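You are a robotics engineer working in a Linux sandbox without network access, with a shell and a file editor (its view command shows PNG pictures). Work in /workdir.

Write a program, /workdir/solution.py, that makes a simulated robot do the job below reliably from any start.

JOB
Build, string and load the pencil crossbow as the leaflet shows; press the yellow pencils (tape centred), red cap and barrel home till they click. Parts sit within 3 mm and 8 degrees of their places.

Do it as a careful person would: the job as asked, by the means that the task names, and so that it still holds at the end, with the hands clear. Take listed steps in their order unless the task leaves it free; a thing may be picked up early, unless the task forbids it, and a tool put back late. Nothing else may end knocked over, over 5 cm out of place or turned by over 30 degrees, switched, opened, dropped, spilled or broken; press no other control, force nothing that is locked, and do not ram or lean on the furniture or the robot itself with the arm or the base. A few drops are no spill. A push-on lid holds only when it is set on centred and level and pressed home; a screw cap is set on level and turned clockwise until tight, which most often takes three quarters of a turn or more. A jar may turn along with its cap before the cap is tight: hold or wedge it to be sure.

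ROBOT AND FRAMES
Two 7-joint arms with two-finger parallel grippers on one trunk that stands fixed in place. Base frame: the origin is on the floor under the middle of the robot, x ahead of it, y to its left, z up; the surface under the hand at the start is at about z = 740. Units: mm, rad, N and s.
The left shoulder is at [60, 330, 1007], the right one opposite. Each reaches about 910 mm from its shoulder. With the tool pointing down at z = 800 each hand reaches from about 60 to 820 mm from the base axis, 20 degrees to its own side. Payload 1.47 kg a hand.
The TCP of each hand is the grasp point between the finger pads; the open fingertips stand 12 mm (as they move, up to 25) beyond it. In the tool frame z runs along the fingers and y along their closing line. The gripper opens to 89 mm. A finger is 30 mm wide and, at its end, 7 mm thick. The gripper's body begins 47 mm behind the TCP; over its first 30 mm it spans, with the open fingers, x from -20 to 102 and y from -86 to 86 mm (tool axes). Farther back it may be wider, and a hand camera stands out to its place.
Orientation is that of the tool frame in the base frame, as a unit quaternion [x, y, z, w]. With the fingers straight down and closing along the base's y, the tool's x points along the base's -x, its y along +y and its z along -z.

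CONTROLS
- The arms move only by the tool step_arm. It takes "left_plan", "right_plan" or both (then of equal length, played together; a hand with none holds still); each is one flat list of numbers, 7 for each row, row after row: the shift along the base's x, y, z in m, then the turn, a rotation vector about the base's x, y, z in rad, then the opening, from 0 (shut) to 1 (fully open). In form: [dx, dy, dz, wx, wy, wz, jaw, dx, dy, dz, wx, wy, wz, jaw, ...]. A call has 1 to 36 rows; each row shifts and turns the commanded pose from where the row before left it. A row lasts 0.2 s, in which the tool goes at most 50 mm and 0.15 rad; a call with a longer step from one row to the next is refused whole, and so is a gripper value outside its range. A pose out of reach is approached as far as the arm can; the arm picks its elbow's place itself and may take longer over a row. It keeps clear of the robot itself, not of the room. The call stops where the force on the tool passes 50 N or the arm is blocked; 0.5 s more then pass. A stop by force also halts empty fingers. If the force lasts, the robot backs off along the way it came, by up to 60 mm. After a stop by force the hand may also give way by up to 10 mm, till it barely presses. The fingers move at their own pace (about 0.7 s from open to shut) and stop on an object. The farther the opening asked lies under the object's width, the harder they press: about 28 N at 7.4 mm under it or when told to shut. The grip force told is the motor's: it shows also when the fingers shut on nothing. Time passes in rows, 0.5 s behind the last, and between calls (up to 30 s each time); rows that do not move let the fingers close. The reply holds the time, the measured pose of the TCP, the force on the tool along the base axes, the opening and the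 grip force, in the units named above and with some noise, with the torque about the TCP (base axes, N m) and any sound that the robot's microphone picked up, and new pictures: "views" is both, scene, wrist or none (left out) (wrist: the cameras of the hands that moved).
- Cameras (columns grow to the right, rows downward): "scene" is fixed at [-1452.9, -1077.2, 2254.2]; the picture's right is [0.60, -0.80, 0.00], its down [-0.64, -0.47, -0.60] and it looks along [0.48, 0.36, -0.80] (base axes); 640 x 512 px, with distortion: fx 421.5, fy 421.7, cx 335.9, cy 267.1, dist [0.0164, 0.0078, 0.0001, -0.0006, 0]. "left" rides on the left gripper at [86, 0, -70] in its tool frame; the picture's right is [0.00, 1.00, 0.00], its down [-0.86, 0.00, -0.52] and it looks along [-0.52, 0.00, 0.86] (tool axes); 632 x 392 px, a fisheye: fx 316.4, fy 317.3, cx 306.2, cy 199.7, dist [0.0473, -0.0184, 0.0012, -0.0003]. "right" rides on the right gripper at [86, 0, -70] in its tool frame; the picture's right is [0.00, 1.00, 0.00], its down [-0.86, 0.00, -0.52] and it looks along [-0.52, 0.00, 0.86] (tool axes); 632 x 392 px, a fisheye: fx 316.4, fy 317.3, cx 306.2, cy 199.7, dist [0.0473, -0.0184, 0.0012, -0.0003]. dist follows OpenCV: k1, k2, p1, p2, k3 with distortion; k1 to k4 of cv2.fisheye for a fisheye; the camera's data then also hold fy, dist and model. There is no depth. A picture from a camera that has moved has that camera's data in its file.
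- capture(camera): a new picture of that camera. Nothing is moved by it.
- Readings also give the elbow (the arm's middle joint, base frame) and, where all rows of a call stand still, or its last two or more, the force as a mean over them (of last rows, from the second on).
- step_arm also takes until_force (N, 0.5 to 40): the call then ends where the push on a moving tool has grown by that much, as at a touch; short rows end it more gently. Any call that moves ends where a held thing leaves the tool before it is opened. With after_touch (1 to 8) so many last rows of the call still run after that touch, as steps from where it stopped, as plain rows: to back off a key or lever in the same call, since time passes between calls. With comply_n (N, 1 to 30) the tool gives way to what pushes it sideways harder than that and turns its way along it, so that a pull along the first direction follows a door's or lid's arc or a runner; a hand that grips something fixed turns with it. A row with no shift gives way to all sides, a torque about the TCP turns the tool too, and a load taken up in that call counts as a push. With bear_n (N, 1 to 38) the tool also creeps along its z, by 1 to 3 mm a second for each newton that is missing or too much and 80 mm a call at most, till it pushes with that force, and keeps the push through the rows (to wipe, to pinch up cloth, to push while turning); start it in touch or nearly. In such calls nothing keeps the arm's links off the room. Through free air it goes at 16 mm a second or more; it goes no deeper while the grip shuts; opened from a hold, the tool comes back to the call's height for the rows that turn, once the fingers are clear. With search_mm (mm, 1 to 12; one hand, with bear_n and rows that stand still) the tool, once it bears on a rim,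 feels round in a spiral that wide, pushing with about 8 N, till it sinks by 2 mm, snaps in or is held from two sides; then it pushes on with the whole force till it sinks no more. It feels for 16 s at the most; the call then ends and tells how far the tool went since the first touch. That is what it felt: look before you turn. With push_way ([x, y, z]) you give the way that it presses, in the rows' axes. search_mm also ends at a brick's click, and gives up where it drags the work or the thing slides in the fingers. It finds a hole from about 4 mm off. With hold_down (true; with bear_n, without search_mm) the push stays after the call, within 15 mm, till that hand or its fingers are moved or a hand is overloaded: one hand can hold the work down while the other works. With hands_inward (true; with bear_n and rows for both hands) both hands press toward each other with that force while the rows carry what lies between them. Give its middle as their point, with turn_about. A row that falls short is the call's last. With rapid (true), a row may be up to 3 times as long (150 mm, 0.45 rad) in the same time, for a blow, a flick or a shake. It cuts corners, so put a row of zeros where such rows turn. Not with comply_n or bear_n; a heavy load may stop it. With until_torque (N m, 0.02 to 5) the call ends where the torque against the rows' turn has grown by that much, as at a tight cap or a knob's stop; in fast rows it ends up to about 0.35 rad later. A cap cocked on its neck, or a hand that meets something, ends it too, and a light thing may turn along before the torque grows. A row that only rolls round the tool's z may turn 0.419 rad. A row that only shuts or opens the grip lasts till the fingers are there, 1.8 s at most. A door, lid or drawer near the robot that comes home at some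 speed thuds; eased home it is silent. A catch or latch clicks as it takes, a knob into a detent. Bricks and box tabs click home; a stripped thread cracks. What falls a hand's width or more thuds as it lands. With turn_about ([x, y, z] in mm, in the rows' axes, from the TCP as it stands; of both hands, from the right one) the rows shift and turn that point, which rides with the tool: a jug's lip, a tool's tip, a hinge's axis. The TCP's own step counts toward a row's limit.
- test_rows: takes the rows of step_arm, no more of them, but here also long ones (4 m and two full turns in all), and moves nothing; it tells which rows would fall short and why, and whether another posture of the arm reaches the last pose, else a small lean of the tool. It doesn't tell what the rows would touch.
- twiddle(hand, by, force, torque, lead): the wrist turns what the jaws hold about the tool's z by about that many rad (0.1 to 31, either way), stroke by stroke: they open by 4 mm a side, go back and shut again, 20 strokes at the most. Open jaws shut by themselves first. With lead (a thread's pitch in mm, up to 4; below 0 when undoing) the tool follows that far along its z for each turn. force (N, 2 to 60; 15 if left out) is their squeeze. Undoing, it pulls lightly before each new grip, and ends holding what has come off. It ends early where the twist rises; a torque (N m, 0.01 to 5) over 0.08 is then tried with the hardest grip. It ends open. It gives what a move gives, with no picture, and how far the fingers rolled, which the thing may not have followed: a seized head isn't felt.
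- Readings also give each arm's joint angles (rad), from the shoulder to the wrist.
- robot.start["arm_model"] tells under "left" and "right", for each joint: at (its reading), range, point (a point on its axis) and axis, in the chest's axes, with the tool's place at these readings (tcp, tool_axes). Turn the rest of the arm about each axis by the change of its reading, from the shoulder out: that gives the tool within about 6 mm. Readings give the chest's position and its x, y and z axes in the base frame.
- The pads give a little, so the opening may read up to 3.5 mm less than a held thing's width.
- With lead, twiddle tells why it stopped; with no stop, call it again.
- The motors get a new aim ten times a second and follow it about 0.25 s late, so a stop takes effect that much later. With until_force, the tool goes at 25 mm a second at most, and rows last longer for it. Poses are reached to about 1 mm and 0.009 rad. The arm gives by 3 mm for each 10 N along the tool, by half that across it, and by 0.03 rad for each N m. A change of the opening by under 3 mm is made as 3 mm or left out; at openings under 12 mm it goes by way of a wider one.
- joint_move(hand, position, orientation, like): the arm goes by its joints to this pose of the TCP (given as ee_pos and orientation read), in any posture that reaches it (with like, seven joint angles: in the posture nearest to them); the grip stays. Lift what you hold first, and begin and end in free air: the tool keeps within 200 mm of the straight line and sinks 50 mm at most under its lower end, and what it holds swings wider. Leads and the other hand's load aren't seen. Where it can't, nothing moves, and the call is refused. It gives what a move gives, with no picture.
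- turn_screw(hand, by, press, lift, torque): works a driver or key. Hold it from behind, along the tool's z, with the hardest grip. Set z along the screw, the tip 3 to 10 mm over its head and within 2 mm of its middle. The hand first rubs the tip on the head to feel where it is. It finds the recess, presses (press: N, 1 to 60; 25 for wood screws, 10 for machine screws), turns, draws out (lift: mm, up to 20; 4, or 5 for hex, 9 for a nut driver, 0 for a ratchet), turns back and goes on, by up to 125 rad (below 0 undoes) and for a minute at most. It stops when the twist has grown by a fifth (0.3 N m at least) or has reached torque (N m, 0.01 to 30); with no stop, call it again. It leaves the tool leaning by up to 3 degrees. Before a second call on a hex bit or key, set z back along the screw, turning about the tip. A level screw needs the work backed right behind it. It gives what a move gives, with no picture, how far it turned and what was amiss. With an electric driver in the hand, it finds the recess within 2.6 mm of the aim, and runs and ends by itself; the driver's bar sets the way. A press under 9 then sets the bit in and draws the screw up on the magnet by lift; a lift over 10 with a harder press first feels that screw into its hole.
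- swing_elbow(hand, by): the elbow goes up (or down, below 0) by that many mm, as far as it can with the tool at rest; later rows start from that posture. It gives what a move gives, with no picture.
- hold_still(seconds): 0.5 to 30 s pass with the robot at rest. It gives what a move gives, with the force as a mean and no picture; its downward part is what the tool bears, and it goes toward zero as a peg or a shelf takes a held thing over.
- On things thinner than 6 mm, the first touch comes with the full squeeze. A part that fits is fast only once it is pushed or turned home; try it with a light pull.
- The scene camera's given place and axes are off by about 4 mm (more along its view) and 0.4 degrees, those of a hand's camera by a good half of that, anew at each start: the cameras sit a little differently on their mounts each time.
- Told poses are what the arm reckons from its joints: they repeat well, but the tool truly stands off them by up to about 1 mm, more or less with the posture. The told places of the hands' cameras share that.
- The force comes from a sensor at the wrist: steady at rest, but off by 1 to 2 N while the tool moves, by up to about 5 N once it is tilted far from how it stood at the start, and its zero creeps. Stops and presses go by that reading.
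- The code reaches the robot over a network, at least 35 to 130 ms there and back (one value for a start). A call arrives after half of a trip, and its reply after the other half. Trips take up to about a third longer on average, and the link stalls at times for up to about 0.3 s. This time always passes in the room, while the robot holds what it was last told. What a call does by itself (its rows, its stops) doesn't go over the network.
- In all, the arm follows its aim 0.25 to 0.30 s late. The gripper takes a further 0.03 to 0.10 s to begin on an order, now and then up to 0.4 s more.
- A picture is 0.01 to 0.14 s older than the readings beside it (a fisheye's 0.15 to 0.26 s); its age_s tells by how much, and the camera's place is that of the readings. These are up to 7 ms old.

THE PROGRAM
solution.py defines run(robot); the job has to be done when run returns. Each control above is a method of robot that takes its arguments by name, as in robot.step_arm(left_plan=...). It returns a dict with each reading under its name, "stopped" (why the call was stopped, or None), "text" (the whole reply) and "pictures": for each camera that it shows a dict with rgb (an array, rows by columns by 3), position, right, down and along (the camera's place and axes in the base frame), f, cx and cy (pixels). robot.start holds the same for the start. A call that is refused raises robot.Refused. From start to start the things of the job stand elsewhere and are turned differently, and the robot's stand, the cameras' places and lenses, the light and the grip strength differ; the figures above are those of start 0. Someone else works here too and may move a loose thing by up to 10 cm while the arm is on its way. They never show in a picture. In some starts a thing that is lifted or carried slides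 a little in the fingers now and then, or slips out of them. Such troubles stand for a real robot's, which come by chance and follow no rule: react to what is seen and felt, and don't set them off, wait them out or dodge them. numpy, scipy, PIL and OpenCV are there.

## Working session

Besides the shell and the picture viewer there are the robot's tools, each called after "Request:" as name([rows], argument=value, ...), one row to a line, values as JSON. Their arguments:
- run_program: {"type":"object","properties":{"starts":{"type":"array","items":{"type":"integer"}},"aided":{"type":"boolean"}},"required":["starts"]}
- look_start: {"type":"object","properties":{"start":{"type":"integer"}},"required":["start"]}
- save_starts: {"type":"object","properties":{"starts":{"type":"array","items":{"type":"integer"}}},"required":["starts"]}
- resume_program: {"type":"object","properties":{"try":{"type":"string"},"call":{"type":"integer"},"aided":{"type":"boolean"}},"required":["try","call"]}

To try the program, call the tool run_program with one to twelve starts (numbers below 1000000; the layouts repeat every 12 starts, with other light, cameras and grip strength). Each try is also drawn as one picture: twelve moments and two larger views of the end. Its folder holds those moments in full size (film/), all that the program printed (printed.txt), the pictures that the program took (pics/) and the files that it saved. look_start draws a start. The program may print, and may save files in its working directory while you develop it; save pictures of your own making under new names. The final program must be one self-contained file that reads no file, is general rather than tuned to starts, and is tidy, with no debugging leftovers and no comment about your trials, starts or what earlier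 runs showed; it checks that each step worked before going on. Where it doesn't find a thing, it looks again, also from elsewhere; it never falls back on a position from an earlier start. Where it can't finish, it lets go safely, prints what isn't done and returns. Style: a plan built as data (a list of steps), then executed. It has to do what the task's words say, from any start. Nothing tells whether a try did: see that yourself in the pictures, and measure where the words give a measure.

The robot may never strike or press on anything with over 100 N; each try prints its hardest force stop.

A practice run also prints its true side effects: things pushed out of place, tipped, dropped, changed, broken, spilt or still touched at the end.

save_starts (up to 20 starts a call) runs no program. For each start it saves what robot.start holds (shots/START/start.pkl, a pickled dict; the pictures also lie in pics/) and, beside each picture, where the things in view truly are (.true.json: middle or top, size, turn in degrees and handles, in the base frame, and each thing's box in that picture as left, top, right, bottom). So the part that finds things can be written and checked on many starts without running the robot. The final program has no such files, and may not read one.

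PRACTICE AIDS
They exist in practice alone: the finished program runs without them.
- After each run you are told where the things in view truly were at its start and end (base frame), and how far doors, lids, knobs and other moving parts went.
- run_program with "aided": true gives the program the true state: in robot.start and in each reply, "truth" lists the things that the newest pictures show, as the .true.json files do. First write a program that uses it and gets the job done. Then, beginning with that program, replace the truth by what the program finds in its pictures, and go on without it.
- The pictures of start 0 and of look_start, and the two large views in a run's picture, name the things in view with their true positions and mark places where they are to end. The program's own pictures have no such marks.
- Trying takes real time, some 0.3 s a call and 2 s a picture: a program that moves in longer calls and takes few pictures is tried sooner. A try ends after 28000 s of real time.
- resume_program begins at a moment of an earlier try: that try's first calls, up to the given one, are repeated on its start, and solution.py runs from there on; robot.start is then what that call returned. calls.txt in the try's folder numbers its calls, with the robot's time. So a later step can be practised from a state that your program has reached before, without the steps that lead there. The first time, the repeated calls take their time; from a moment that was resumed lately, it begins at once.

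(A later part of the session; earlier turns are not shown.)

View /workdir/runs/024_start115/film.png

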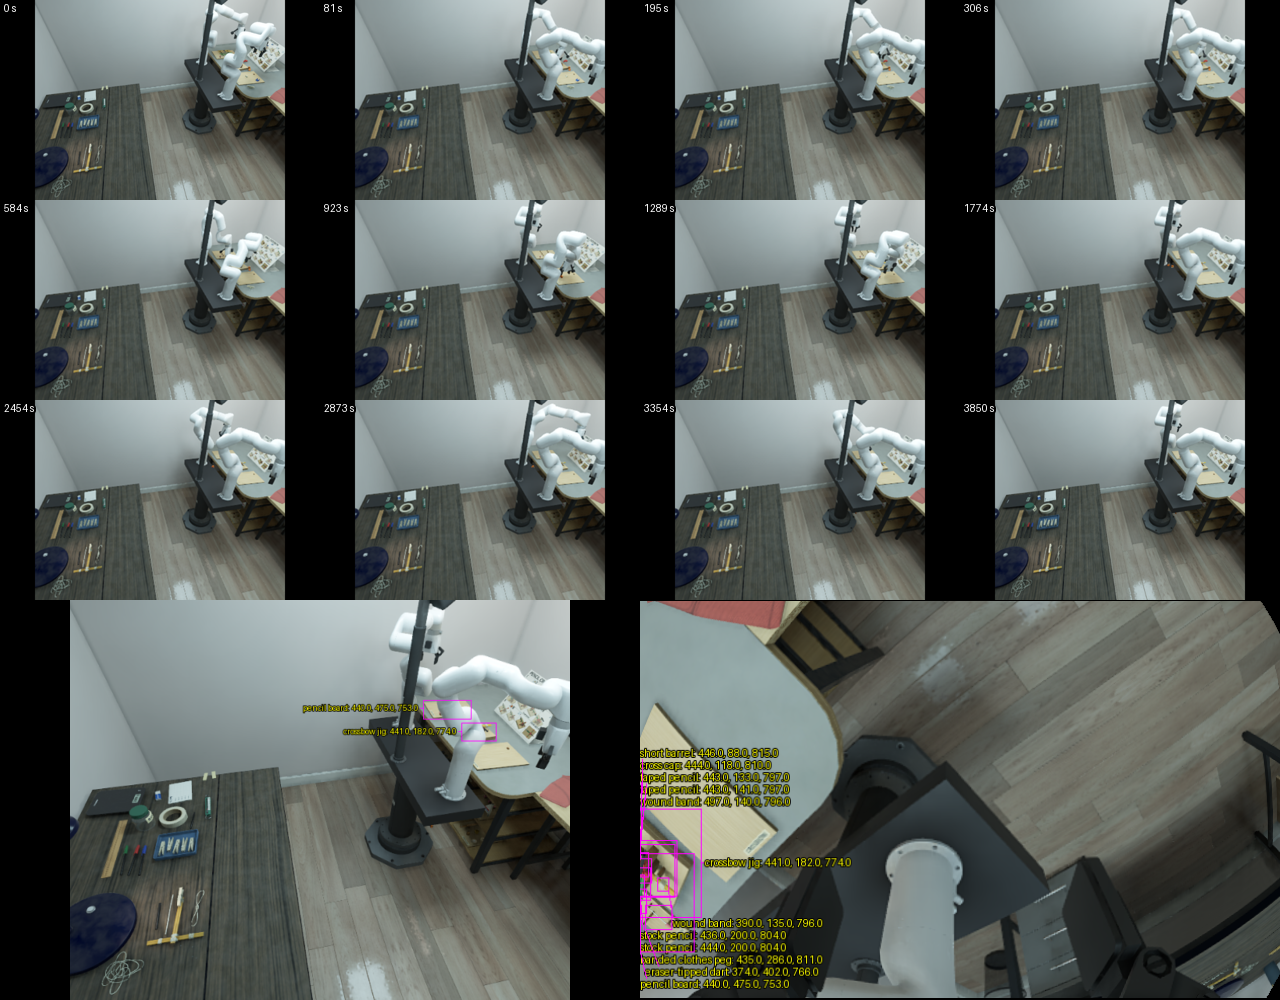

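```bash
cd /workdir && ls && wc -l src/* && cat mk.py && cat hx.py
```

```text
bak
cal0.pkl
cam.py
dev.py
dry.py
e1.py
ed.py
fj.py
fj2.py
fj3.py
fp.py
hx.py
jig.pkl
kin.py
leaf.py
lg.sh
lib0.py
m1.py
m2.py
m3.py
mk.py
mkfit.py
mr.pkl
p1.py
pics
q.py
resume.txt
runs
shots
show.py
sl.py
solution.py
src
start0
t.py
t2.py
t3.py
t4.py
t5.py
t6.py
v
x0.py
x1.py
   181 src/a_geom.py
   126 src/b_models.py
   316 src/c_fit.py
   364 src/d_find.py
   209 src/e_arm.py
   280 src/f_cell.py
   424 src/g_grasp.py
   535 src/h_steps.py
  2435 total
"""mk.py final | mk.py [STOP_AT [MAX_CALLS]] [extra.py ...] -> solution.py"""
import sys,glob,re
parts=[open(f).read().strip('\n') for f in sorted(glob.glob('/workdir/src/*.py'))]
args=sys.argv[1:]
if args==['final']:
    text='\n\n\n'.join(parts)+'\n'
    text=re.sub(r'(?m)^\s*?log\(.*\n','',text) if False else ''.join(l for l in text.splitlines(True) if not l.lstrip().startswith('log('))
    text=text.replace(' as refusal:',':')
else:
    nums=[int(a) for a in args if a.isdigit()]+[None]*2
    text='\n\n\n'.join(parts+[f'STOP_AT={nums[0] or 99}; MAX_CALLS={nums[1] or 9000}',open('/workdir/hx.py').read()]+[open(a).read() for a in args if not a.isdigit()])+'\n'
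compile(text,'s','exec')
open('/workdir/solution.py','w').write(text)
import pickle, time, os, sys, traceback
np.set_printoptions(suppress=True,precision=2,linewidth=170)
NAMES={'saddle':'cross saddle','cap':'cross cap','tip':'string tip','band':'wound band','peg':'banded clothes peg','yellow':'taped pencil','green':'stock pencil','barrel':'short barrel','dart':'eraser-tipped dart'}
_H={}
def log(*a):
    if 'f' not in _H: _H['f']=open('log.txt','a')
    r=_H.get('robot'); print(f"{r.n:4d}" if r else '',*a,file=_H['f'],flush=True)
    if a and a[0]=='FAILURE': print(r.n,*a)
def rel(A,B):
    d=twist_between(np.eye(4),inverse(A)@B); return np.r_[d[:3],np.degrees(d[3:])]
def TRUTH(part):
    r=_H.get('robot'); ts=[t for t in (r.lasttruth if r else []) if NAMES[part.kind] in t['name']]
    if not ts: return ''
    t=min(ts,key=lambda t:np.linalg.norm(np.array(t['centre'])-part.middle()))
    return f"ERR {part.middle()-t['centre']} true yaw {t.get('yaw')} tilt {t.get('tilt')}"
def DESCRIBE(c):
    if c is None: return None
    U=c.T@c.grip.tool; V=c.seat.poses[-1]@c.grip.tool
    return f"{c.arm.hand} cost {c.cost:.2f} w {c.grip.width} open {c.opening} drop {c.drop} tip {apply(c.grip.tool,[0,0,fingertip(c.grip.width)])} lean {angle(U[:3,2],-EZ):.0f}>{angle(V[:3,2],-EZ):.0f} yaw {stance(U)[6]:.0f}>{stance(V)[6]:.0f} seatcost {c.seat.cost:.1f}"
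def WHERE():
    return '>'.join(f.name for f in traceback.extract_tb(sys.exc_info()[2])[1:])
class Proxy:
    def __init__(s,r,n=0): s.r=r; s.n=n; s.start=r.start; s.Refused=r.Refused; s.lasttruth=[]; s.note(r.start); s.times=collections.Counter(); s.clock=r.start['clock']
    def note(s,rep):
        if rep.get('truth'): s.lasttruth=rep['truth']
    def __getattr__(s,k):
        f=getattr(s.r,k)
        def g(**kw):
            s.n+=1; rep=f(**kw); s.note(rep)
            if k!='capture' and k!='test_rows':
                extra={a:b for a,b in rep.items() if not a.startswith(('left_','right_','chest','stopped in','stops so')) and 'joints allow' not in a and a not in('text','pictures','truth','clock') and b is not None}
                if 'by as much' in extra.get('stopped',''): del extra['stopped']
                if extra: log('   #',rep['clock'],str(extra)[:300])
            if k=='test_rows' and 'every row' not in rep['text']: log('   #',rep['text'][:200])
            return rep
        return g
_look=Arm.look
def look(self):
    v=_look(self); n=_H['robot'].n; tag=sys._getframe(1).f_code.co_name
    if tag=='inspect': tag=sys._getframe(2).f_code.co_name
    pickle.dump(dict(hand=v.hand,told=v.mount.told,merr=v.mount.error,wood=v.mount.wood,rgb=v.rgb,focal=v.focal,middle=v.middle,dist=v.dist,reading=v.reading,error=v.error,opening=v.opening,truth=_H['robot'].lasttruth,
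        bodies=[(b.kind,b.T) for b in _H['cell'].bodies()],load=self.load and (self.load.kind,self.load.T)),open(f'k_{n:04d}_{tag.replace("_","")}.pkl','wb'))
    return v
Arm.look=look
class _P(pickle.Pickler):
    def persistent_id(s,o):
        if isinstance(o,Shape): return ('shape',[k for k,v in SHAPES.items() if v is o][0])
        if isinstance(o,Proxy): return ('robot',0)
        if o is _Cell: return ('class','_Cell')
        if isinstance(o,type) and globals().get(o.__name__) is o: return ('class',o.__name__)
        if o is _H['cell'].rig.reply: return ('reply',0)
class _U(pickle.Unpickler):
    def persistent_load(s,p):
        return SHAPES[p[1]] if p[0]=='shape' else _H['robot'] if p[0]=='robot' else _H['robot'].start if p[0]=='reply' else globals()[p[1]]
_perform=perform
def perform(cell,action,name):
    k=PLAN.index((action,name)); r=_H['robot']
    if k<_H['first']: return None
    if k>=STOP_AT or r.n>MAX_CALLS: return 'dev stop'
    if k>_H['first']:
        _P(open(f'cp_{k:02d}.pkl','wb')).dump((cell,r.n,k,{h:cell.rig.reply[h] for h in cell.rig.reply if h not in('pictures',)})); log('CHECKPOINT',k,'cpu',round(time.process_time()),'rss',__import__('resource').getrusage(0).ru_maxrss//1024,time.strftime('%H:%M'))
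    global ATTEMPTS
    ATTEMPTS=3 if 'tip' in name or action is confirm else 4
    if action is confirm and name not in cell.built: return None
    t=_perform(cell,action,name)
    if t and 'tip' in name: log('GAVE UP',name); print('GAVE UP',name); return None
    return t
_Cell=Cell; _run=run
def run(robot):
    global Cell
    r=_H['robot']=Proxy(robot); _H['first']=0
    if robot.start['clock']>1:
        cell,r.n,_H['first'],reply=_U(open(open('/workdir/resume.txt').read().strip(),'rb')).load()
        cell.rig.reply=dict(reply,**robot.start)
    else: cell=_Cell(r,[kind for kind,_ in SEATS.values()])
    _H['cell']=cell; Cell=lambda *a:cell
    try: _run(r)
    except Exception:
        log(traceback.format_exc()); print(traceback.format_exc()[-700:])
    log('END',cell.rig.reply['clock'],'cpu',round(time.process_time())); print('calls',r.n,'cpu',round(time.process_time()))
```

```bash
cd /workdir && cat src/a_geom.py src/b_models.py
```

```text
"""Builds, strings and loads the pencil crossbow.

Every part is found by fitting a solid model of it to the edges in the pictures of the hand cameras.
Lengths are in mm, angles in degrees unless they are rotation vectors, and poses are 4 x 4 matrices.
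"""
import collections
import functools
import itertools

import cv2
import numpy as np
from scipy.spatial import ConvexHull, cKDTree
from scipy.spatial.transform import Rotation

HANDS = ("left", "right")
EX, EY, EZ = np.eye(3)


class Failure(Exception):
    """A step that could not be done."""


# ---------------------------------------------------------------- poses

def pose(rotation=None, place=(0, 0, 0)):
    T = np.eye(4)
    if rotation is not None:
        T[:3, :3] = rotation
    T[:3, 3] = place
    return T


def shift(x=0.0, y=0.0, z=0.0):
    return pose(None, (x, y, z))


def rotation(vector):
    return cv2.Rodrigues(np.array(vector, float))[0]


def rotation_vector(R):
    return Rotation.from_matrix(R[:3, :3]).as_rotvec()


def turn(axis, degrees):
    return pose(rotation(np.radians(degrees) * np.asarray(axis, float)))


def inverse(T):
    return pose(T[:3, :3].T, -T[:3, :3].T @ T[:3, 3])


def apply(T, points):
    return np.asarray(points, float) @ T[:3, :3].T + T[:3, 3]


def unit(v):
    v = np.asarray(v, float)
    return v / np.maximum(np.linalg.norm(v, axis=-1, keepdims=True), 1e-12)


def nudged(T, twist):
    """T shifted by twist[:3] and turned about its own origin by twist[3:], both along the outer axes."""
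    return pose(rotation(twist[3:]) @ T[:3, :3], T[:3, 3] + twist[:3])


def twist_between(A, B):
    """The nudge that takes A to B."""
    return np.r_[B[:3, 3] - A[:3, 3], rotation_vector(B[:3, :3] @ A[:3, :3].T)]


def apart(A, B):
    """Distance and angle between two poses."""
    d = twist_between(A, B)
    return np.linalg.norm(d[:3]), np.degrees(np.linalg.norm(d[3:]))


def heading(v):
    return np.degrees(np.arctan2(v[1], v[0]))


def wrap(degrees):
    return (degrees + 180) % 360 - 180


def angle(a, b):
    return np.degrees(np.arccos(np.clip(unit(a) @ unit(b), -1, 1)))


def raised(T, by):
    return shift(z=by) @ T


DOWN = turn(EY, 180)


# ---------------------------------------------------------------- solid models

def box(x0, x1, y0, y1, z0, z1):
    return np.array(list(itertools.product((x0, x1), (y0, y1), (z0, z1))), float)


def rod(stations, sides=12, phase=0.0):
    """A convex body of revolution about x, from (x, radius) pairs."""
    a = np.radians(phase) + 2 * np.pi * np.arange(sides) / sides
    return np.vstack([np.c_[np.full(sides, x), r * np.cos(a), r * np.sin(a)] for x, r in stations])


def mirrored(pieces, axis):
    return pieces + [p * np.where(np.arange(3) == axis, -1, 1) for p in pieces]


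def faces_and_edges(vertices):
    hull = ConvexHull(vertices)
    planes, face = [], []
    for e in hull.equations:
        same = [i for i, p in enumerate(planes) if np.abs(p - e).max() < 1e-4]
        face.append(same[0] if same else len(planes))
        if not same:
            planes.append(e)
    edges = []
    for i, corners in enumerate(hull.simplices):
        for k, j in enumerate(hull.neighbors[i]):
            if j > i and face[i] != face[j]:
                edges.append((corners[k - 1], corners[k - 2], face[i], face[j]))
    return np.array(planes), edges


class Shape:
    """A union of convex pieces, with sample points along its real edges."""

    def __init__(self, pieces, spacing=1.5, crease=40):
        self.pieces = [np.asarray(p, float) for p in pieces]
        self.corners = np.vstack(self.pieces)
        self.centre = (self.corners.min(0) + self.corners.max(0)) / 2
        self.half = np.ptp(self.corners, axis=0) / 2
        self.radius = np.linalg.norm(self.corners - self.centre, axis=1).max()
        solids = [faces_and_edges(p) for p in self.pieces]
        self.planes = np.vstack([s[0] for s in solids])
        self.first = np.cumsum([0] + [len(s[0]) for s in solids[:-1]])
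        volumes = [ConvexHull(p).volume for p in self.pieces]
        self.weight_centre = np.average([p.mean(0) for p in self.pieces], axis=0, weights=volumes)
        rows, offset = [], 0
        for vertices, (planes, edges) in zip(self.pieces, solids):
            for a, b, f, g in edges:
                length = np.linalg.norm(vertices[b] - vertices[a])
                count = int(round(length / max(spacing, length / 40)))
                rows += [np.r_[offset + a, offset + b, (k + .5) / count, planes[f, :3], planes[g, :3]]
                         for k in range(count)]
            offset += len(vertices)
        rows = np.array(rows)
        a, b = self.corners[rows[:, 0].astype(int)], self.corners[rows[:, 1].astype(int)]
        points, along, n1, n2 = a + (b - a) * rows[:, 2:3], unit(b - a), rows[:, 3:6], rows[:, 6:9]
        around = [np.cos(a) * n1 + np.sin(a) * np.cross(along, n1) for a in np.radians(np.arange(3.7, 360, 10))]
        filled = np.mean([self.depth(points + 0.12 * way) > 0 for way in around], axis=0)
        alone = 0.5 - np.arccos(np.clip((n1 * n2).sum(1), -1, 1)) / (2 * np.pi)
        hollow = (filled > 0.56) & (filled < 0.9)
        keep = hollow | (filled < 0.44) | (np.abs(filled - alone) < 0.03) & (alone > 0.4)
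        first, double = cKDTree(points).query_pairs(0.3 * spacing, output_type="ndarray").T
        keep[double[keep[first] & (alone[double] <= 0.4)]] = False
        self.points, self.along, self.n1, self.n2 = points[keep], along[keep], n1[keep], n2[keep]
        self.sharp = (hollow | (alone < 0.5 - crease / 360))[keep]
        self.hollow = hollow[keep]
        self.skin = np.vstack([self.corners, self.points])

    def depth(self, points):
        """How far inside the shape the points are; outside, minus a lower bound of the distance."""
        d = points @ self.planes[:, :3].T + self.planes[:, 3]
        return -np.maximum.reduceat(d, self.first, axis=-1).min(-1)

    def hides(self, points, eye):
        """Whether the shape stands between each point and the eye."""
        at = points @ self.planes[:, :3].T + self.planes[:, 3]
        rate = (eye - points) @ self.planes[:, :3].T
        rate = np.where(np.abs(rate) < 1e-9, 1e-9, rate)
        t = -(at + 0.03) / rate
        enter = np.maximum.reduceat(np.where(rate < 0, t, 0), self.first, axis=-1)
        leave = np.minimum.reduceat(np.where(rate > 0, t, 1), self.first, axis=-1)
        return (np.maximum(enter, 0) < np.minimum(leave, 1)).any(-1)


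# ---------------------------------------------------------------- the parts, the jig and the hand

TABLE = 740.0
BOARD = 9.0
JIG_TOP = 26.0
RACK_RESTS = [(x, y, 7.5, 23.3) for x in (-80, -40, 0, 40) for y in (-40, 60)] + [
    (80, 45, 7.5, 23.7), (80, 95, 7.5, 23.7), (80, -94.4, 9.3, 23.1), (80, -20, 5, 26.5)]
TRAY_RESTS = [(-43, -121.5, 6.5, 19.4), (-43, 121.5, 6.5, 19.4)]


def prism(outline, y0, y1):
    """An outline of (x, z) pairs, drawn out along y."""
    return np.array([[x, y, z] for x, z in outline for y in (y0, y1)], float)


def swapped(pieces, order):
    return [p[:, order] for p in pieces]


def sleeve(length, outer, inner, bottom=None):
    """A square tube along x with a chamfered mouth; with a bottom, its -x end is shut."""
    def wall(out, hole, half):
        rear = [(-length, hole + 1.1), (1.1 - length, hole)] if bottom is None else [(-length, hole)]
        return prism([(-length, out), (length, out), (length, hole + 1.1), (length - 1.1, hole)] + rear, -half, half)

    pieces = mirrored([wall(outer[1], inner[1], outer[0])], 2)
    pieces += mirrored(swapped([wall(outer[0], inner[0], outer[1])], [0, 2, 1]), 1)
    return pieces + ([] if bottom is None else [box(-length, bottom, -inner[0], inner[0], -inner[1], inner[1])])


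def jig_shape():
    """Its origin is on the table under the saddle, and x points the way the crossbow shoots."""
    rim = prism([(14.5, 48), (18.5, 48), (18.5, 52.5), (15.65, 52.5), (14.5, 51.35)], -18.5, 18.5)
    clip = prism([(8.65, 53), (11.9, 53), (11.9, 59.8), (10.35, 59.8), (8.65, 57)], 30.3, 38.1)
    pieces = [box(-165, 75, -87.5, 87.5, 0, 26.1), box(-18.5, 18.5, -18.5, 18.5, 26.1, 48),
              box(24.8, 56.1, -8.9, 8.9, 26.1, 67.7), box(-91.4, -81.6, -12.4, 12.4, 26.1, 60)]
    sides = [box(-11.9, 11.9, 30.3, 38.1, 26.1, 53), box(-91.4, -81.6, 8.8, 12.4, 60, 65.7)]
    return Shape(pieces + mirrored([rim], 0) + mirrored(swapped([rim], [1, 0, 2]) + sides + mirrored([clip], 0), 1))


def board_shape(rests):
    """A board with rests on it, each given as x, y, half width and height."""
    return Shape([box(-110, 110, -150, 150, 0, BOARD)] +
                 [box(x - half, x + half, y - 3.2, y + 3.2, BOARD, top) for x, y, half, top in rests])


def saddle_shape():
    return Shape([box(-14, 14, -14, 14, 0, 5)] + mirrored(mirrored([box(9, 14, 9, 14, 5, 19.5)], 0), 1), 1.2)


def cap_shape():
    side = [box(-17.1, 17.1, 14.85, 17.1, 0, 5.9), box(8.5, 20.55, 4.6, 7.4, 9.2, 16.2),
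            box(43.4, 55.2, 4.6, 7.4, 9.2, 16.2), box(5.8, 8.5, 2.5, 7.4, 9.2, 16.2)]
    side += mirrored([box(14.55, 17.1, 9.1, 14.85, 0, 5.9)], 0)
    return Shape([box(-17.1, 17.1, -17.1, 17.1, 5.9, 9.2), box(17.1, 55.2, -7.4, 7.4, 5.9, 9.2)] + mirrored(side, 1), 1.2)


def peg_shape():
    upper = prism([(-44.2, 20.75), (-7.5, 18.8), (20, 18.4), (27.7, 16.9), (27.7, 14.3), (21.6, 12.25),
                   (-7.5, 12.25), (-44.2, 18.5)], -4.65, 4.65)
    lower = upper * [1, 1, -1] + [0, 0, 24.5]
    return Shape(sleeve(12.8, (10.85, 6.1), (8.45, 3.8), -9.9) + [upper, lower, box(-5.4, 4.8, -5.75, 5.75, 6.1, 20.4)], 1.2)


def tip_shape():
    upright = shift(-5.45) @ turn(EY, -90)
    pin = [apply(upright, rod([(6.7, 2.8), (21.15, 2.8)])), apply(upright, rod([(17.7, 3.6), (19.9, 3.6)]))]
    return Shape(sleeve(11.5, (11.5, 6.7), (8.45, 3.8), -9.15) + pin, 1.2)


SHAPES = {
    "jig": jig_shape(),
    "rack": board_shape(RACK_RESTS),
    "tray": board_shape(TRAY_RESTS),
    "label": Shape([box(13, 99, -144, -130, BOARD - 1, BOARD)]),
    "leaflet": Shape([prism([(0, 0), (147, 264), (294, 0)], -211.3, 211.3)]),
    "saddle": saddle_shape(),
    "cap": cap_shape(),
    "band": Shape(sleeve(7.1, (10.9, 6.1), (8.4, 3.8)), 1.0),
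    "peg": peg_shape(),
    "tip": tip_shape(),
    "yellow": Shape([rod([(-87.5, 4), (87.5, 4)], 6), rod([(-14, 4.02), (14, 4.02)], 6)]),
    "green": Shape([rod([(-87.5, 4), (87.5, 4)], 6)]),
    "barrel": Shape([rod([(-40, 3.95), (40, 3.95)], 16)]),
    "dart": Shape([rod([(-79.7, 1.45), (0, 1.45)]), rod([(0, 5.95), (11.9, 5.95), (14.3, 4.9), (16.7, 3.1)], 16)], 1.2),
}
SYMMETRIES = {kind: [np.eye(4)] for kind in SHAPES}
SYMMETRIES["saddle"] = [turn(EZ, a) for a in (0, 90, 180, 270)]
SYMMETRIES["band"] = [np.eye(4)] + [turn(axis, 180) for axis in (EX, EY, EZ)]
SYMMETRIES["yellow"] = SYMMETRIES["green"] = SYMMETRIES["barrel"] = [np.eye(4), turn(EZ, 180)]


def fingertip(opening):
    """How far the fingertips stand beyond the TCP."""
    return np.interp(opening, [0, 13, 22, 31, 45, 67, 89], [24.6, 25.3, 25.1, 25.0, 23.4, 19.5, 12.2])


@functools.lru_cache(None)
def fingers_at(opening):
    gap, end = opening / 2, fingertip(opening)
    plate = [(s * x, z) for s in (-1, 1) for x, z in ((16, end - 45), (16, end - 2.3), (13.7, end))]
    pad = [(s * x, z) for s in (-1, 1) for x, z in ((14.6, end - 39), (14.6, end - 3.4), (12.3, end - 1.1))]
    return Shape(mirrored([prism(plate, gap + 1.9, gap + 6.75), prism(pad, gap, gap + 1.9)], 1))


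def fingers(opening):
    return fingers_at(round(2 * max(opening, 0)) / 2)


@functools.lru_cache(None)
def knuckles(opening):
    """The fingers' parts behind their plates."""
    gap, end = opening / 2, fingertip(opening)
    return Shape(mirrored([box(-10.5, 10.5, gap + 6.75, gap + 11.5, end - 45, end - 9), box(-17, 17, 0, gap + 28, -47, end - 45)], 1), 3)


@functools.lru_cache(None)
def palm(opening):
    """The gripper's body with its camera and the wrist, a little larger than they are."""
    wide = 65 + 0.27 * opening
    return Shape([box(-24, 24, -wide, wide, -77, -45), box(-44, 44, -wide, wide, -150, -75), box(24, 108, -24, 24, -107, -45),
                  apply(turn(EY, 90), rod([(150, 57), (290, 57)], 8))], 8)


def hand_shapes(opening):
    return [fingers(opening), knuckles(round(opening)), palm(30 * np.ceil(opening / 30))]
```

```bash
cd /workdir && cat src/c_fit.py
```

```text
# ---------------------------------------------------------------- cameras

class Mount:
    """Where a hand's camera sits, with the errors found by calibration."""

    # shift and turn on the hand, focal length, principal point, offset of the arm's reckoning
    SPREAD = np.array([2.5] * 3 + [0.005] * 3 + [0.004, 2.5, 2.5] + [0.6] * 3)

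    def __init__(self, tool, picture):
        self.told = inverse(tool) @ camera_pose(picture)
        self.error = np.zeros(12)
        self.wood = np.array([0.03, -0.25])

    def place(self):
        return nudged(self.told, self.error[:6])

    def true_tool(self, reading):
        return shift(*self.error[9:]) @ reading

    def reading_for(self, tool):
        return shift(*-self.error[9:]) @ tool


def camera_pose(picture):
    axes = np.array([picture["right"], picture["down"], picture["along"]], float).T
    return pose(Rotation.from_matrix(axes).as_matrix(), picture["position"])


class View:
    """One picture of a hand camera."""

    SPREAD = np.array([0.35] * 3 + [0.0015] * 3)

    def __init__(self, hand, mount, picture, tcp, opening):
        self.hand, self.mount, self.opening = hand, mount, opening
        self.rgb = np.ascontiguousarray(picture["rgb"])
        self.size = np.array(self.rgb.shape[1::-1])
        self.focal = np.array([picture["f"], picture["fy"]])
        self.middle = np.array([picture["cx"], picture["cy"]])
        self.dist = np.array(picture["dist"], float)
        self.reading = pose(camera_pose(picture)[:3, :3] @ mount.told[:3, :3].T, tcp)
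        self.error = np.zeros(6)

    def tool(self):
        return nudged(self.mount.true_tool(self.reading), self.error)

    def camera(self):
        return self.tool() @ self.mount.place()

    def eye(self):
        return self.camera()[:3, 3]

    def bend(self, theta):
        t, k = theta * theta, self.dist
        return 1 + t * (k[0] + t * (k[1] + t * (k[2] + t * k[3])))

    def project(self, points):
        q = apply(inverse(self.camera()), points)
        r = np.maximum(np.hypot(q[..., 0], q[..., 1]), 1e-9)
        theta = np.arctan2(r, q[..., 2])
        lens = self.mount.error[6:9]
        scale = theta * self.bend(np.minimum(theta, 1.4)) / r * (1 + lens[0])
        return self.middle + lens[1:] + self.focal * q[..., :2] * scale[..., None]

    def rays(self, pixels):
        lens = self.mount.error[6:9]
        xy = (np.asarray(pixels, float) - self.middle - lens[1:]) / self.focal / (1 + lens[0])
        d = np.maximum(np.linalg.norm(xy, axis=-1), 1e-9)
        theta = d
        for _ in range(5):
            theta = d / self.bend(theta)
        q = np.concatenate([xy * (np.sin(theta) / d)[..., None], np.cos(theta)[..., None]], -1)
        return q @ self.camera()[:3, :3].T

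    def at_height(self, pixels, z):
        d, eye = self.rays(pixels), self.eye()
        return eye + d * ((z - eye[2]) / np.minimum(d[..., 2], -1e-3))[..., None]

    def inside(self, pixels, margin=4):
        near_middle = np.linalg.norm((pixels - self.middle) / self.focal, axis=-1) < 1.08
        return ((pixels > margin) & (pixels < self.size - 1 - margin)).all(-1) & near_middle


@functools.lru_cache(10)
def smooth(view):
    """The picture with its grain evened out, and nearer to linear in the light."""
    return cv2.GaussianBlur(255 * (view.rgb.astype(np.float32) / 255) ** 1.6, (0, 0), 0.7)


def gradient(image):
    return [cv2.Sobel(image, -1, *order, scale=0.125) for order in ((1, 0), (0, 1))]


def sample(image, pixels):
    m = np.asarray(pixels, np.float32)
    flat = m.reshape(-1, 2)
    count = len(flat)
    flat = np.resize(flat, (-(-max(count, 1) // 256), 256, 2)) if count else np.zeros((1, 256, 2), np.float32)
    out = cv2.remap(image, flat, None, cv2.INTER_LINEAR, borderMode=cv2.BORDER_REPLICATE)
    return out.reshape((-1,) + image.shape[2:])[:count].reshape(m.shape[:-1] + image.shape[2:])


# ---------------------------------------------------------------- fitting models to edges

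LOOSE = np.array([30.0] * 3 + [0.5] * 3)
BLUR_SPREAD = 0.25  # pixels by which blur and shading may swell or shrink an outline


class Body:
    """A shape at a pose: in the base frame, or in a tool's frame where a hand is named.

    spread says how far a fit may move it, in its own axes; None leaves it where it is.
    """

    def __init__(self, shape, T, spread=None, hand=None, colour=None):
        self.shape, self.T, self.hand, self.colour = shape, T, hand, colour
        self.spread = None if spread is None else np.array(spread, float)
        self.score = self.support = self.swell = self.agreement = self.merit = 0.0

    def middle(self):
        return apply(self.T, self.shape.centre)

    def heights(self):
        z = self.shape.corners @ self.T[2, :3] + self.T[2, 3]
        return z.min(), z.max()

    def seen_at(self, view):
        if self.hand is None:
            return self.T
        return view.tool() @ self.T if self.hand == view.hand else None


def in_line(eye, a, size_a, b, size_b):
    """Whether two balls may overlap as seen from the eye."""
    widths = [np.degrees(np.arcsin(size / d)) if size < d else 180
              for size, d in ((size_a, np.linalg.norm(a - eye)), (size_b, np.linalg.norm(b - eye)))]
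    return angle(a - eye, b - eye) < sum(widths)


def visible_edges(view, body, others, most=None):
    """Indices of the body's edge samples that the view shows, and which of them lie on its outline."""
    T, s, eye = body.seen_at(view), body.shape, view.eye()
    local = apply(inverse(T), eye)
    to_eye = unit(local - s.points)
    f1, f2 = (to_eye * s.n1).sum(1), (to_eye * s.n2).sum(1)
    outline = (f1 * f2 < 0) & ~s.hollow
    index = np.flatnonzero((outline | s.sharp & (np.maximum(f1, f2) > 0)) & view.inside(view.project(apply(T, s.points))))
    index = index[::1 + len(index) // (most or 9999)]
    index = index[~s.hides(s.points[index], local)]
    for other in others:
        O = None if other is body else other.seen_at(view)
        if O is not None and len(index) and in_line(eye, apply(T, s.centre), s.radius, apply(O, other.shape.centre), other.shape.radius):
            back = inverse(O)
            index = index[~other.shape.hides(apply(back @ T, s.points[index]), apply(back, eye))]
    return index, outline[index]


def find_edges(view, pixels, normals, reach, likeness=None, outward=None):
    """Looks across each expected edge. Gives the offset of the edge found, and how much it counts."""
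    steps = np.arange(-reach - 1, reach + 1.01, 0.5)
    line = pixels[:, None] + normals[:, None] * steps[:, None]
    side = np.c_[-normals[:, 1], normals[:, 0]][:, None]
    profile = sum(sample(smooth(view), line + k * side) for k in (-1.5, 0, 1.5)) / 3
    slope = np.linalg.norm(profile[:, 2:] - profile[:, :-2], axis=2)
    contrast = 0.65 * slope / (profile[:, 1:-1].mean(2) + 20)
    peak = (slope[:, 1:-1] >= slope[:, 2:]) & (slope[:, 1:-1] >= slope[:, :-2])
    worth = peak * np.sqrt(contrast[:, 1:-1]) * np.exp(-0.5 * (steps[2:-2] / (0.7 * reach)) ** 2)
    if likeness is not None:
        out = (normals * outward[:, None] * 2.0)[:, None]
        within, beyond = sample(likeness, line[:, 2:-2] - out), sample(likeness, line[:, 2:-2] + out)
        agrees = np.where(outward[:, None] != 0, 0.15 + 0.5 * within + np.clip(within - beyond, 0, 1), 0.3 + within)
        worth = worth * agrees
    row, j = np.arange(len(pixels)), worth.argmax(1) + 1
    a, b, c = slope[row, j - 1], slope[row, j], slope[row, j + 1]
    offset = steps[j + 1] + 0.5 * np.clip(0.5 * (a - c) / np.minimum(a - 2 * b + c, -1e-6), -1, 1)
    return offset, np.clip((contrast[row, j] - 0.015) / 0.05, 0, 1) * (worth.max(1) > 0)


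def expected_edges(view, body, others, most=None):
    """The body's edge samples in the picture: indices, pixels, normals, outward sides, and shares of a full sample."""
    index, outline = visible_edges(view, body, others, most)
    T, s = body.seen_at(view), body.shape
    points = s.points[index]
    pixels, along, out = view.project(apply(T, [points, points + 0.1 * s.along[index], points + 0.1 * (s.n1 + s.n2)[index]]))
    along = along - pixels
    normals = unit(np.c_[-along[:, 1], along[:, 0]])
    outward = np.sign(((out - pixels) * normals).sum(1)) * outline
    share = np.linalg.norm(along, axis=1) / (0.1 * view.focal[0]) * np.linalg.norm(apply(T, points) - view.eye(), axis=1)
    return index, pixels, normals, outward, np.clip(share, 0, 1)


def measure(view, body, others, reach):
    """As expected_edges, but with the pixels at which edges were found, and with their weights."""
    index, pixels, normals, outward, share = expected_edges(view, body, others)
    if not len(index):
        return None
    likeness = colour_map(view, body.colour) if body.colour in HUES else None
    offset, weight = find_edges(view, pixels, normals, reach, likeness, outward)
    return index, pixels + normals * offset[:, None], normals, outward, weight, share


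@functools.lru_cache(6)
def edge_field(view, colour, blur):
    """Blurred edge strength by doubled direction, and the gradient of the colour's likeness."""
    level = smooth(view).mean(2, keepdims=True) + 20
    gx, gy = (slope / level for slope in gradient(smooth(view)))
    doubled = np.dstack([(gx * gx - gy * gy).sum(2), 2 * (gx * gy).sum(2)])
    power = np.linalg.norm(doubled, axis=2, keepdims=True)
    like = colour_map(view, colour) if colour in HUES else np.zeros(view.rgb.shape[:2], np.float32)
    field = np.dstack([doubled / (power + 0.05 ** 2), *gradient(4 * like)])
    return cv2.GaussianBlur(field, (0, 0), blur) * (blur / 1.5)


def align(body, views, shifts, screens=(), most=120, blur=1.5):
    """Moves the body by that one of the shifts (outer axes) with which its edges agree best. Gives the agreement."""
    votes, total = np.zeros(len(shifts)), 1e-6
    for view in views:
        _, pixels, n, outward, share = expected_edges(view, body, list(screens) + own_fingers(view, [body]), most)
        centre = apply(body.seen_at(view), body.shape.centre)
        moves = shifts if body.hand is None else shifts @ view.tool()[:3, :3].T
        field = sample(edge_field(view, body.colour, blur), pixels + (view.project(centre + moves) - view.project(centre))[:, None])
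        wanted = np.c_[n[:, 0] ** 2 - n[:, 1] ** 2, 2 * n[:, 0] * n[:, 1], -n * outward[:, None]] * share[:, None]
        votes += field.reshape(len(shifts), -1) @ wanted.ravel()
        total += share.sum()
    votes = votes / total - 0.001 * np.linalg.norm(shifts, axis=1)
    body.T = shift(*shifts[votes.argmax()]) @ body.T
    return votes.max()


def grid(*spans, step=1.0):
    return np.array(list(itertools.product(*[step * np.arange(-round(s / step), round(s / step) + 1) for s in spans])))


def own_fingers(view, bodies):
    """The fingers of the view's hand as a screen, unless they are among the bodies."""
    shape = fingers(view.opening)
    return [] if any(b.shape is shape and b.hand == view.hand for b in bodies) else [Body(shape, np.eye(4), hand=view.hand)]


def fit(bodies, views, reaches=(6, 4, 2.5, 1.5), screens=(), calibrate=False, settle=True):
    """Moves the bodies, and the views a little, until the models lie on the pictures' edges.

    screens are bodies that only hide things. Each body's score is the share of its edges that were found.
    """
    slots, spreads = {}, []
    mounts = list({id(v.mount): v.mount for v in views}.values()) if calibrate else []
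    movers = [b for b in bodies if b.spread is not None]
    for thing in movers + (list(views) if settle else []) + mounts:
        slots[id(thing)] = len(spreads)
        spreads += list(thing.spread) + [BLUR_SPREAD] if isinstance(thing, Body) else list(thing.SPREAD)
    prior = 1 / np.array(spreads) ** 2
    starts = {id(b): b.T for b in movers}
    everything = list(bodies) + list(screens)
    for reach in reaches:
        found = []
        for view in views:
            others = everything + own_fingers(view, bodies)
            found += [(view, b, measure(view, b, others, reach)) for b in bodies if b.seen_at(view) is not None]
        found = [f for f in found if f[2] is not None]
        for tolerance in (max(0.6, reach / 2), max(0.5, reach / 4)):
            state = np.zeros(len(prior))
            for b in movers:
                state[slots[id(b)]:][:7] = np.r_[twist_between(np.eye(4), inverse(starts[id(b)]) @ b.T), b.swell]
            for thing in (list(views) if settle else []) + mounts:
                state[slots[id(thing)]:][:len(thing.error)] = thing.error
            H, g = np.diag(prior), prior * state
            tally = {id(b): np.array([0.0, 1e-6]) for b in bodies}
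            for view, body, (index, pixels, normals, outward, weight, share) in found:
                residual, columns, J = linearise(view, body, index, pixels, normals, outward, slots)
                w = weight * share / (1 + (residual / tolerance) ** 2) ** 2
                H[np.ix_(columns, columns)] += J.T @ (J * w[:, None])
                g[columns] += J.T @ (residual * w)
                tally[id(body)] += (weight * share * np.exp(-0.5 * (residual / 0.7) ** 2)).sum(), share.sum()
            step = -np.linalg.solve(H, g)
            for b in movers:
                b.T = b.T @ nudged(np.eye(4), step[slots[id(b)]:][:6])
                b.swell += step[slots[id(b)] + 6]
            for thing in (list(views) if settle else []) + mounts:
                thing.error = thing.error + step[slots[id(thing)]:][:len(thing.error)]
    for b in bodies:
        b.score, b.support = tally[id(b)][0] / tally[id(b)][1], tally[id(b)][1]
    return bodies[0]


def linearise(view, body, index, pixels, normals, outward, slots):
    """Residuals in pixels, and their derivatives by the unknowns that have a slot."""
    T, tool = body.seen_at(view), view.tool()
    X = apply(T, body.shape.points[index])
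    probe = view.project(X + 0.01 * np.vstack([np.zeros(3), np.eye(3)])[:, None])
    residual = ((probe[0] - pixels) * normals).sum(1) + body.swell * outward
    g = ((probe[1:] - probe[0]) * normals).sum(2).T / 0.01
    free = float(body.hand is None)
    columns, blocks = [], [np.zeros((len(X), 0))]

    def add(thing, *parts):
        if id(thing) in slots:
            blocks.extend(parts)
            columns.extend(slots[id(thing)] + np.arange(sum(p.shape[1] for p in parts)))

    add(body, g @ T[:3, :3], np.cross(X - T[:3, 3], g) @ T[:3, :3], outward[:, None])
    add(view, -g * free, -np.cross(X - tool[:3, 3], g) * free)
    add(view.mount, -g @ tool[:3, :3], -np.cross(X - view.eye(), g) @ tool[:3, :3],
        ((probe[0] - view.middle) * normals).sum(1, keepdims=True), normals, -g * free)
    return residual, np.array(columns, int), np.hstack(blocks)


def calibrate(jig, views):
    """Finds the errors of the cameras, and the jig's pose, from pictures of the jig and the open fingers."""
    for view in views:
        alone = Body(jig.shape, jig.T, (8, 8, 8, 0.02, 0.02, 0.02))
        align(alone, [view], grid(14, 14, 0), most=400)
        fit([alone], [view], (6, 5, 4, 3, 2), settle=False)
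        view.error = twist_between(view.mount.true_tool(view.reading), jig.T @ inverse(alone.T) @ view.tool())
    fit([jig], views, (2, 2, 2), calibrate=True)
    hands = [Body(fingers(v.opening), np.eye(4), hand=v.hand) for v in {v.hand: v for v in views}.values()]
    return fit([jig] + hands, views, (6, 4, 3, 2, 1.5), calibrate=True)
```

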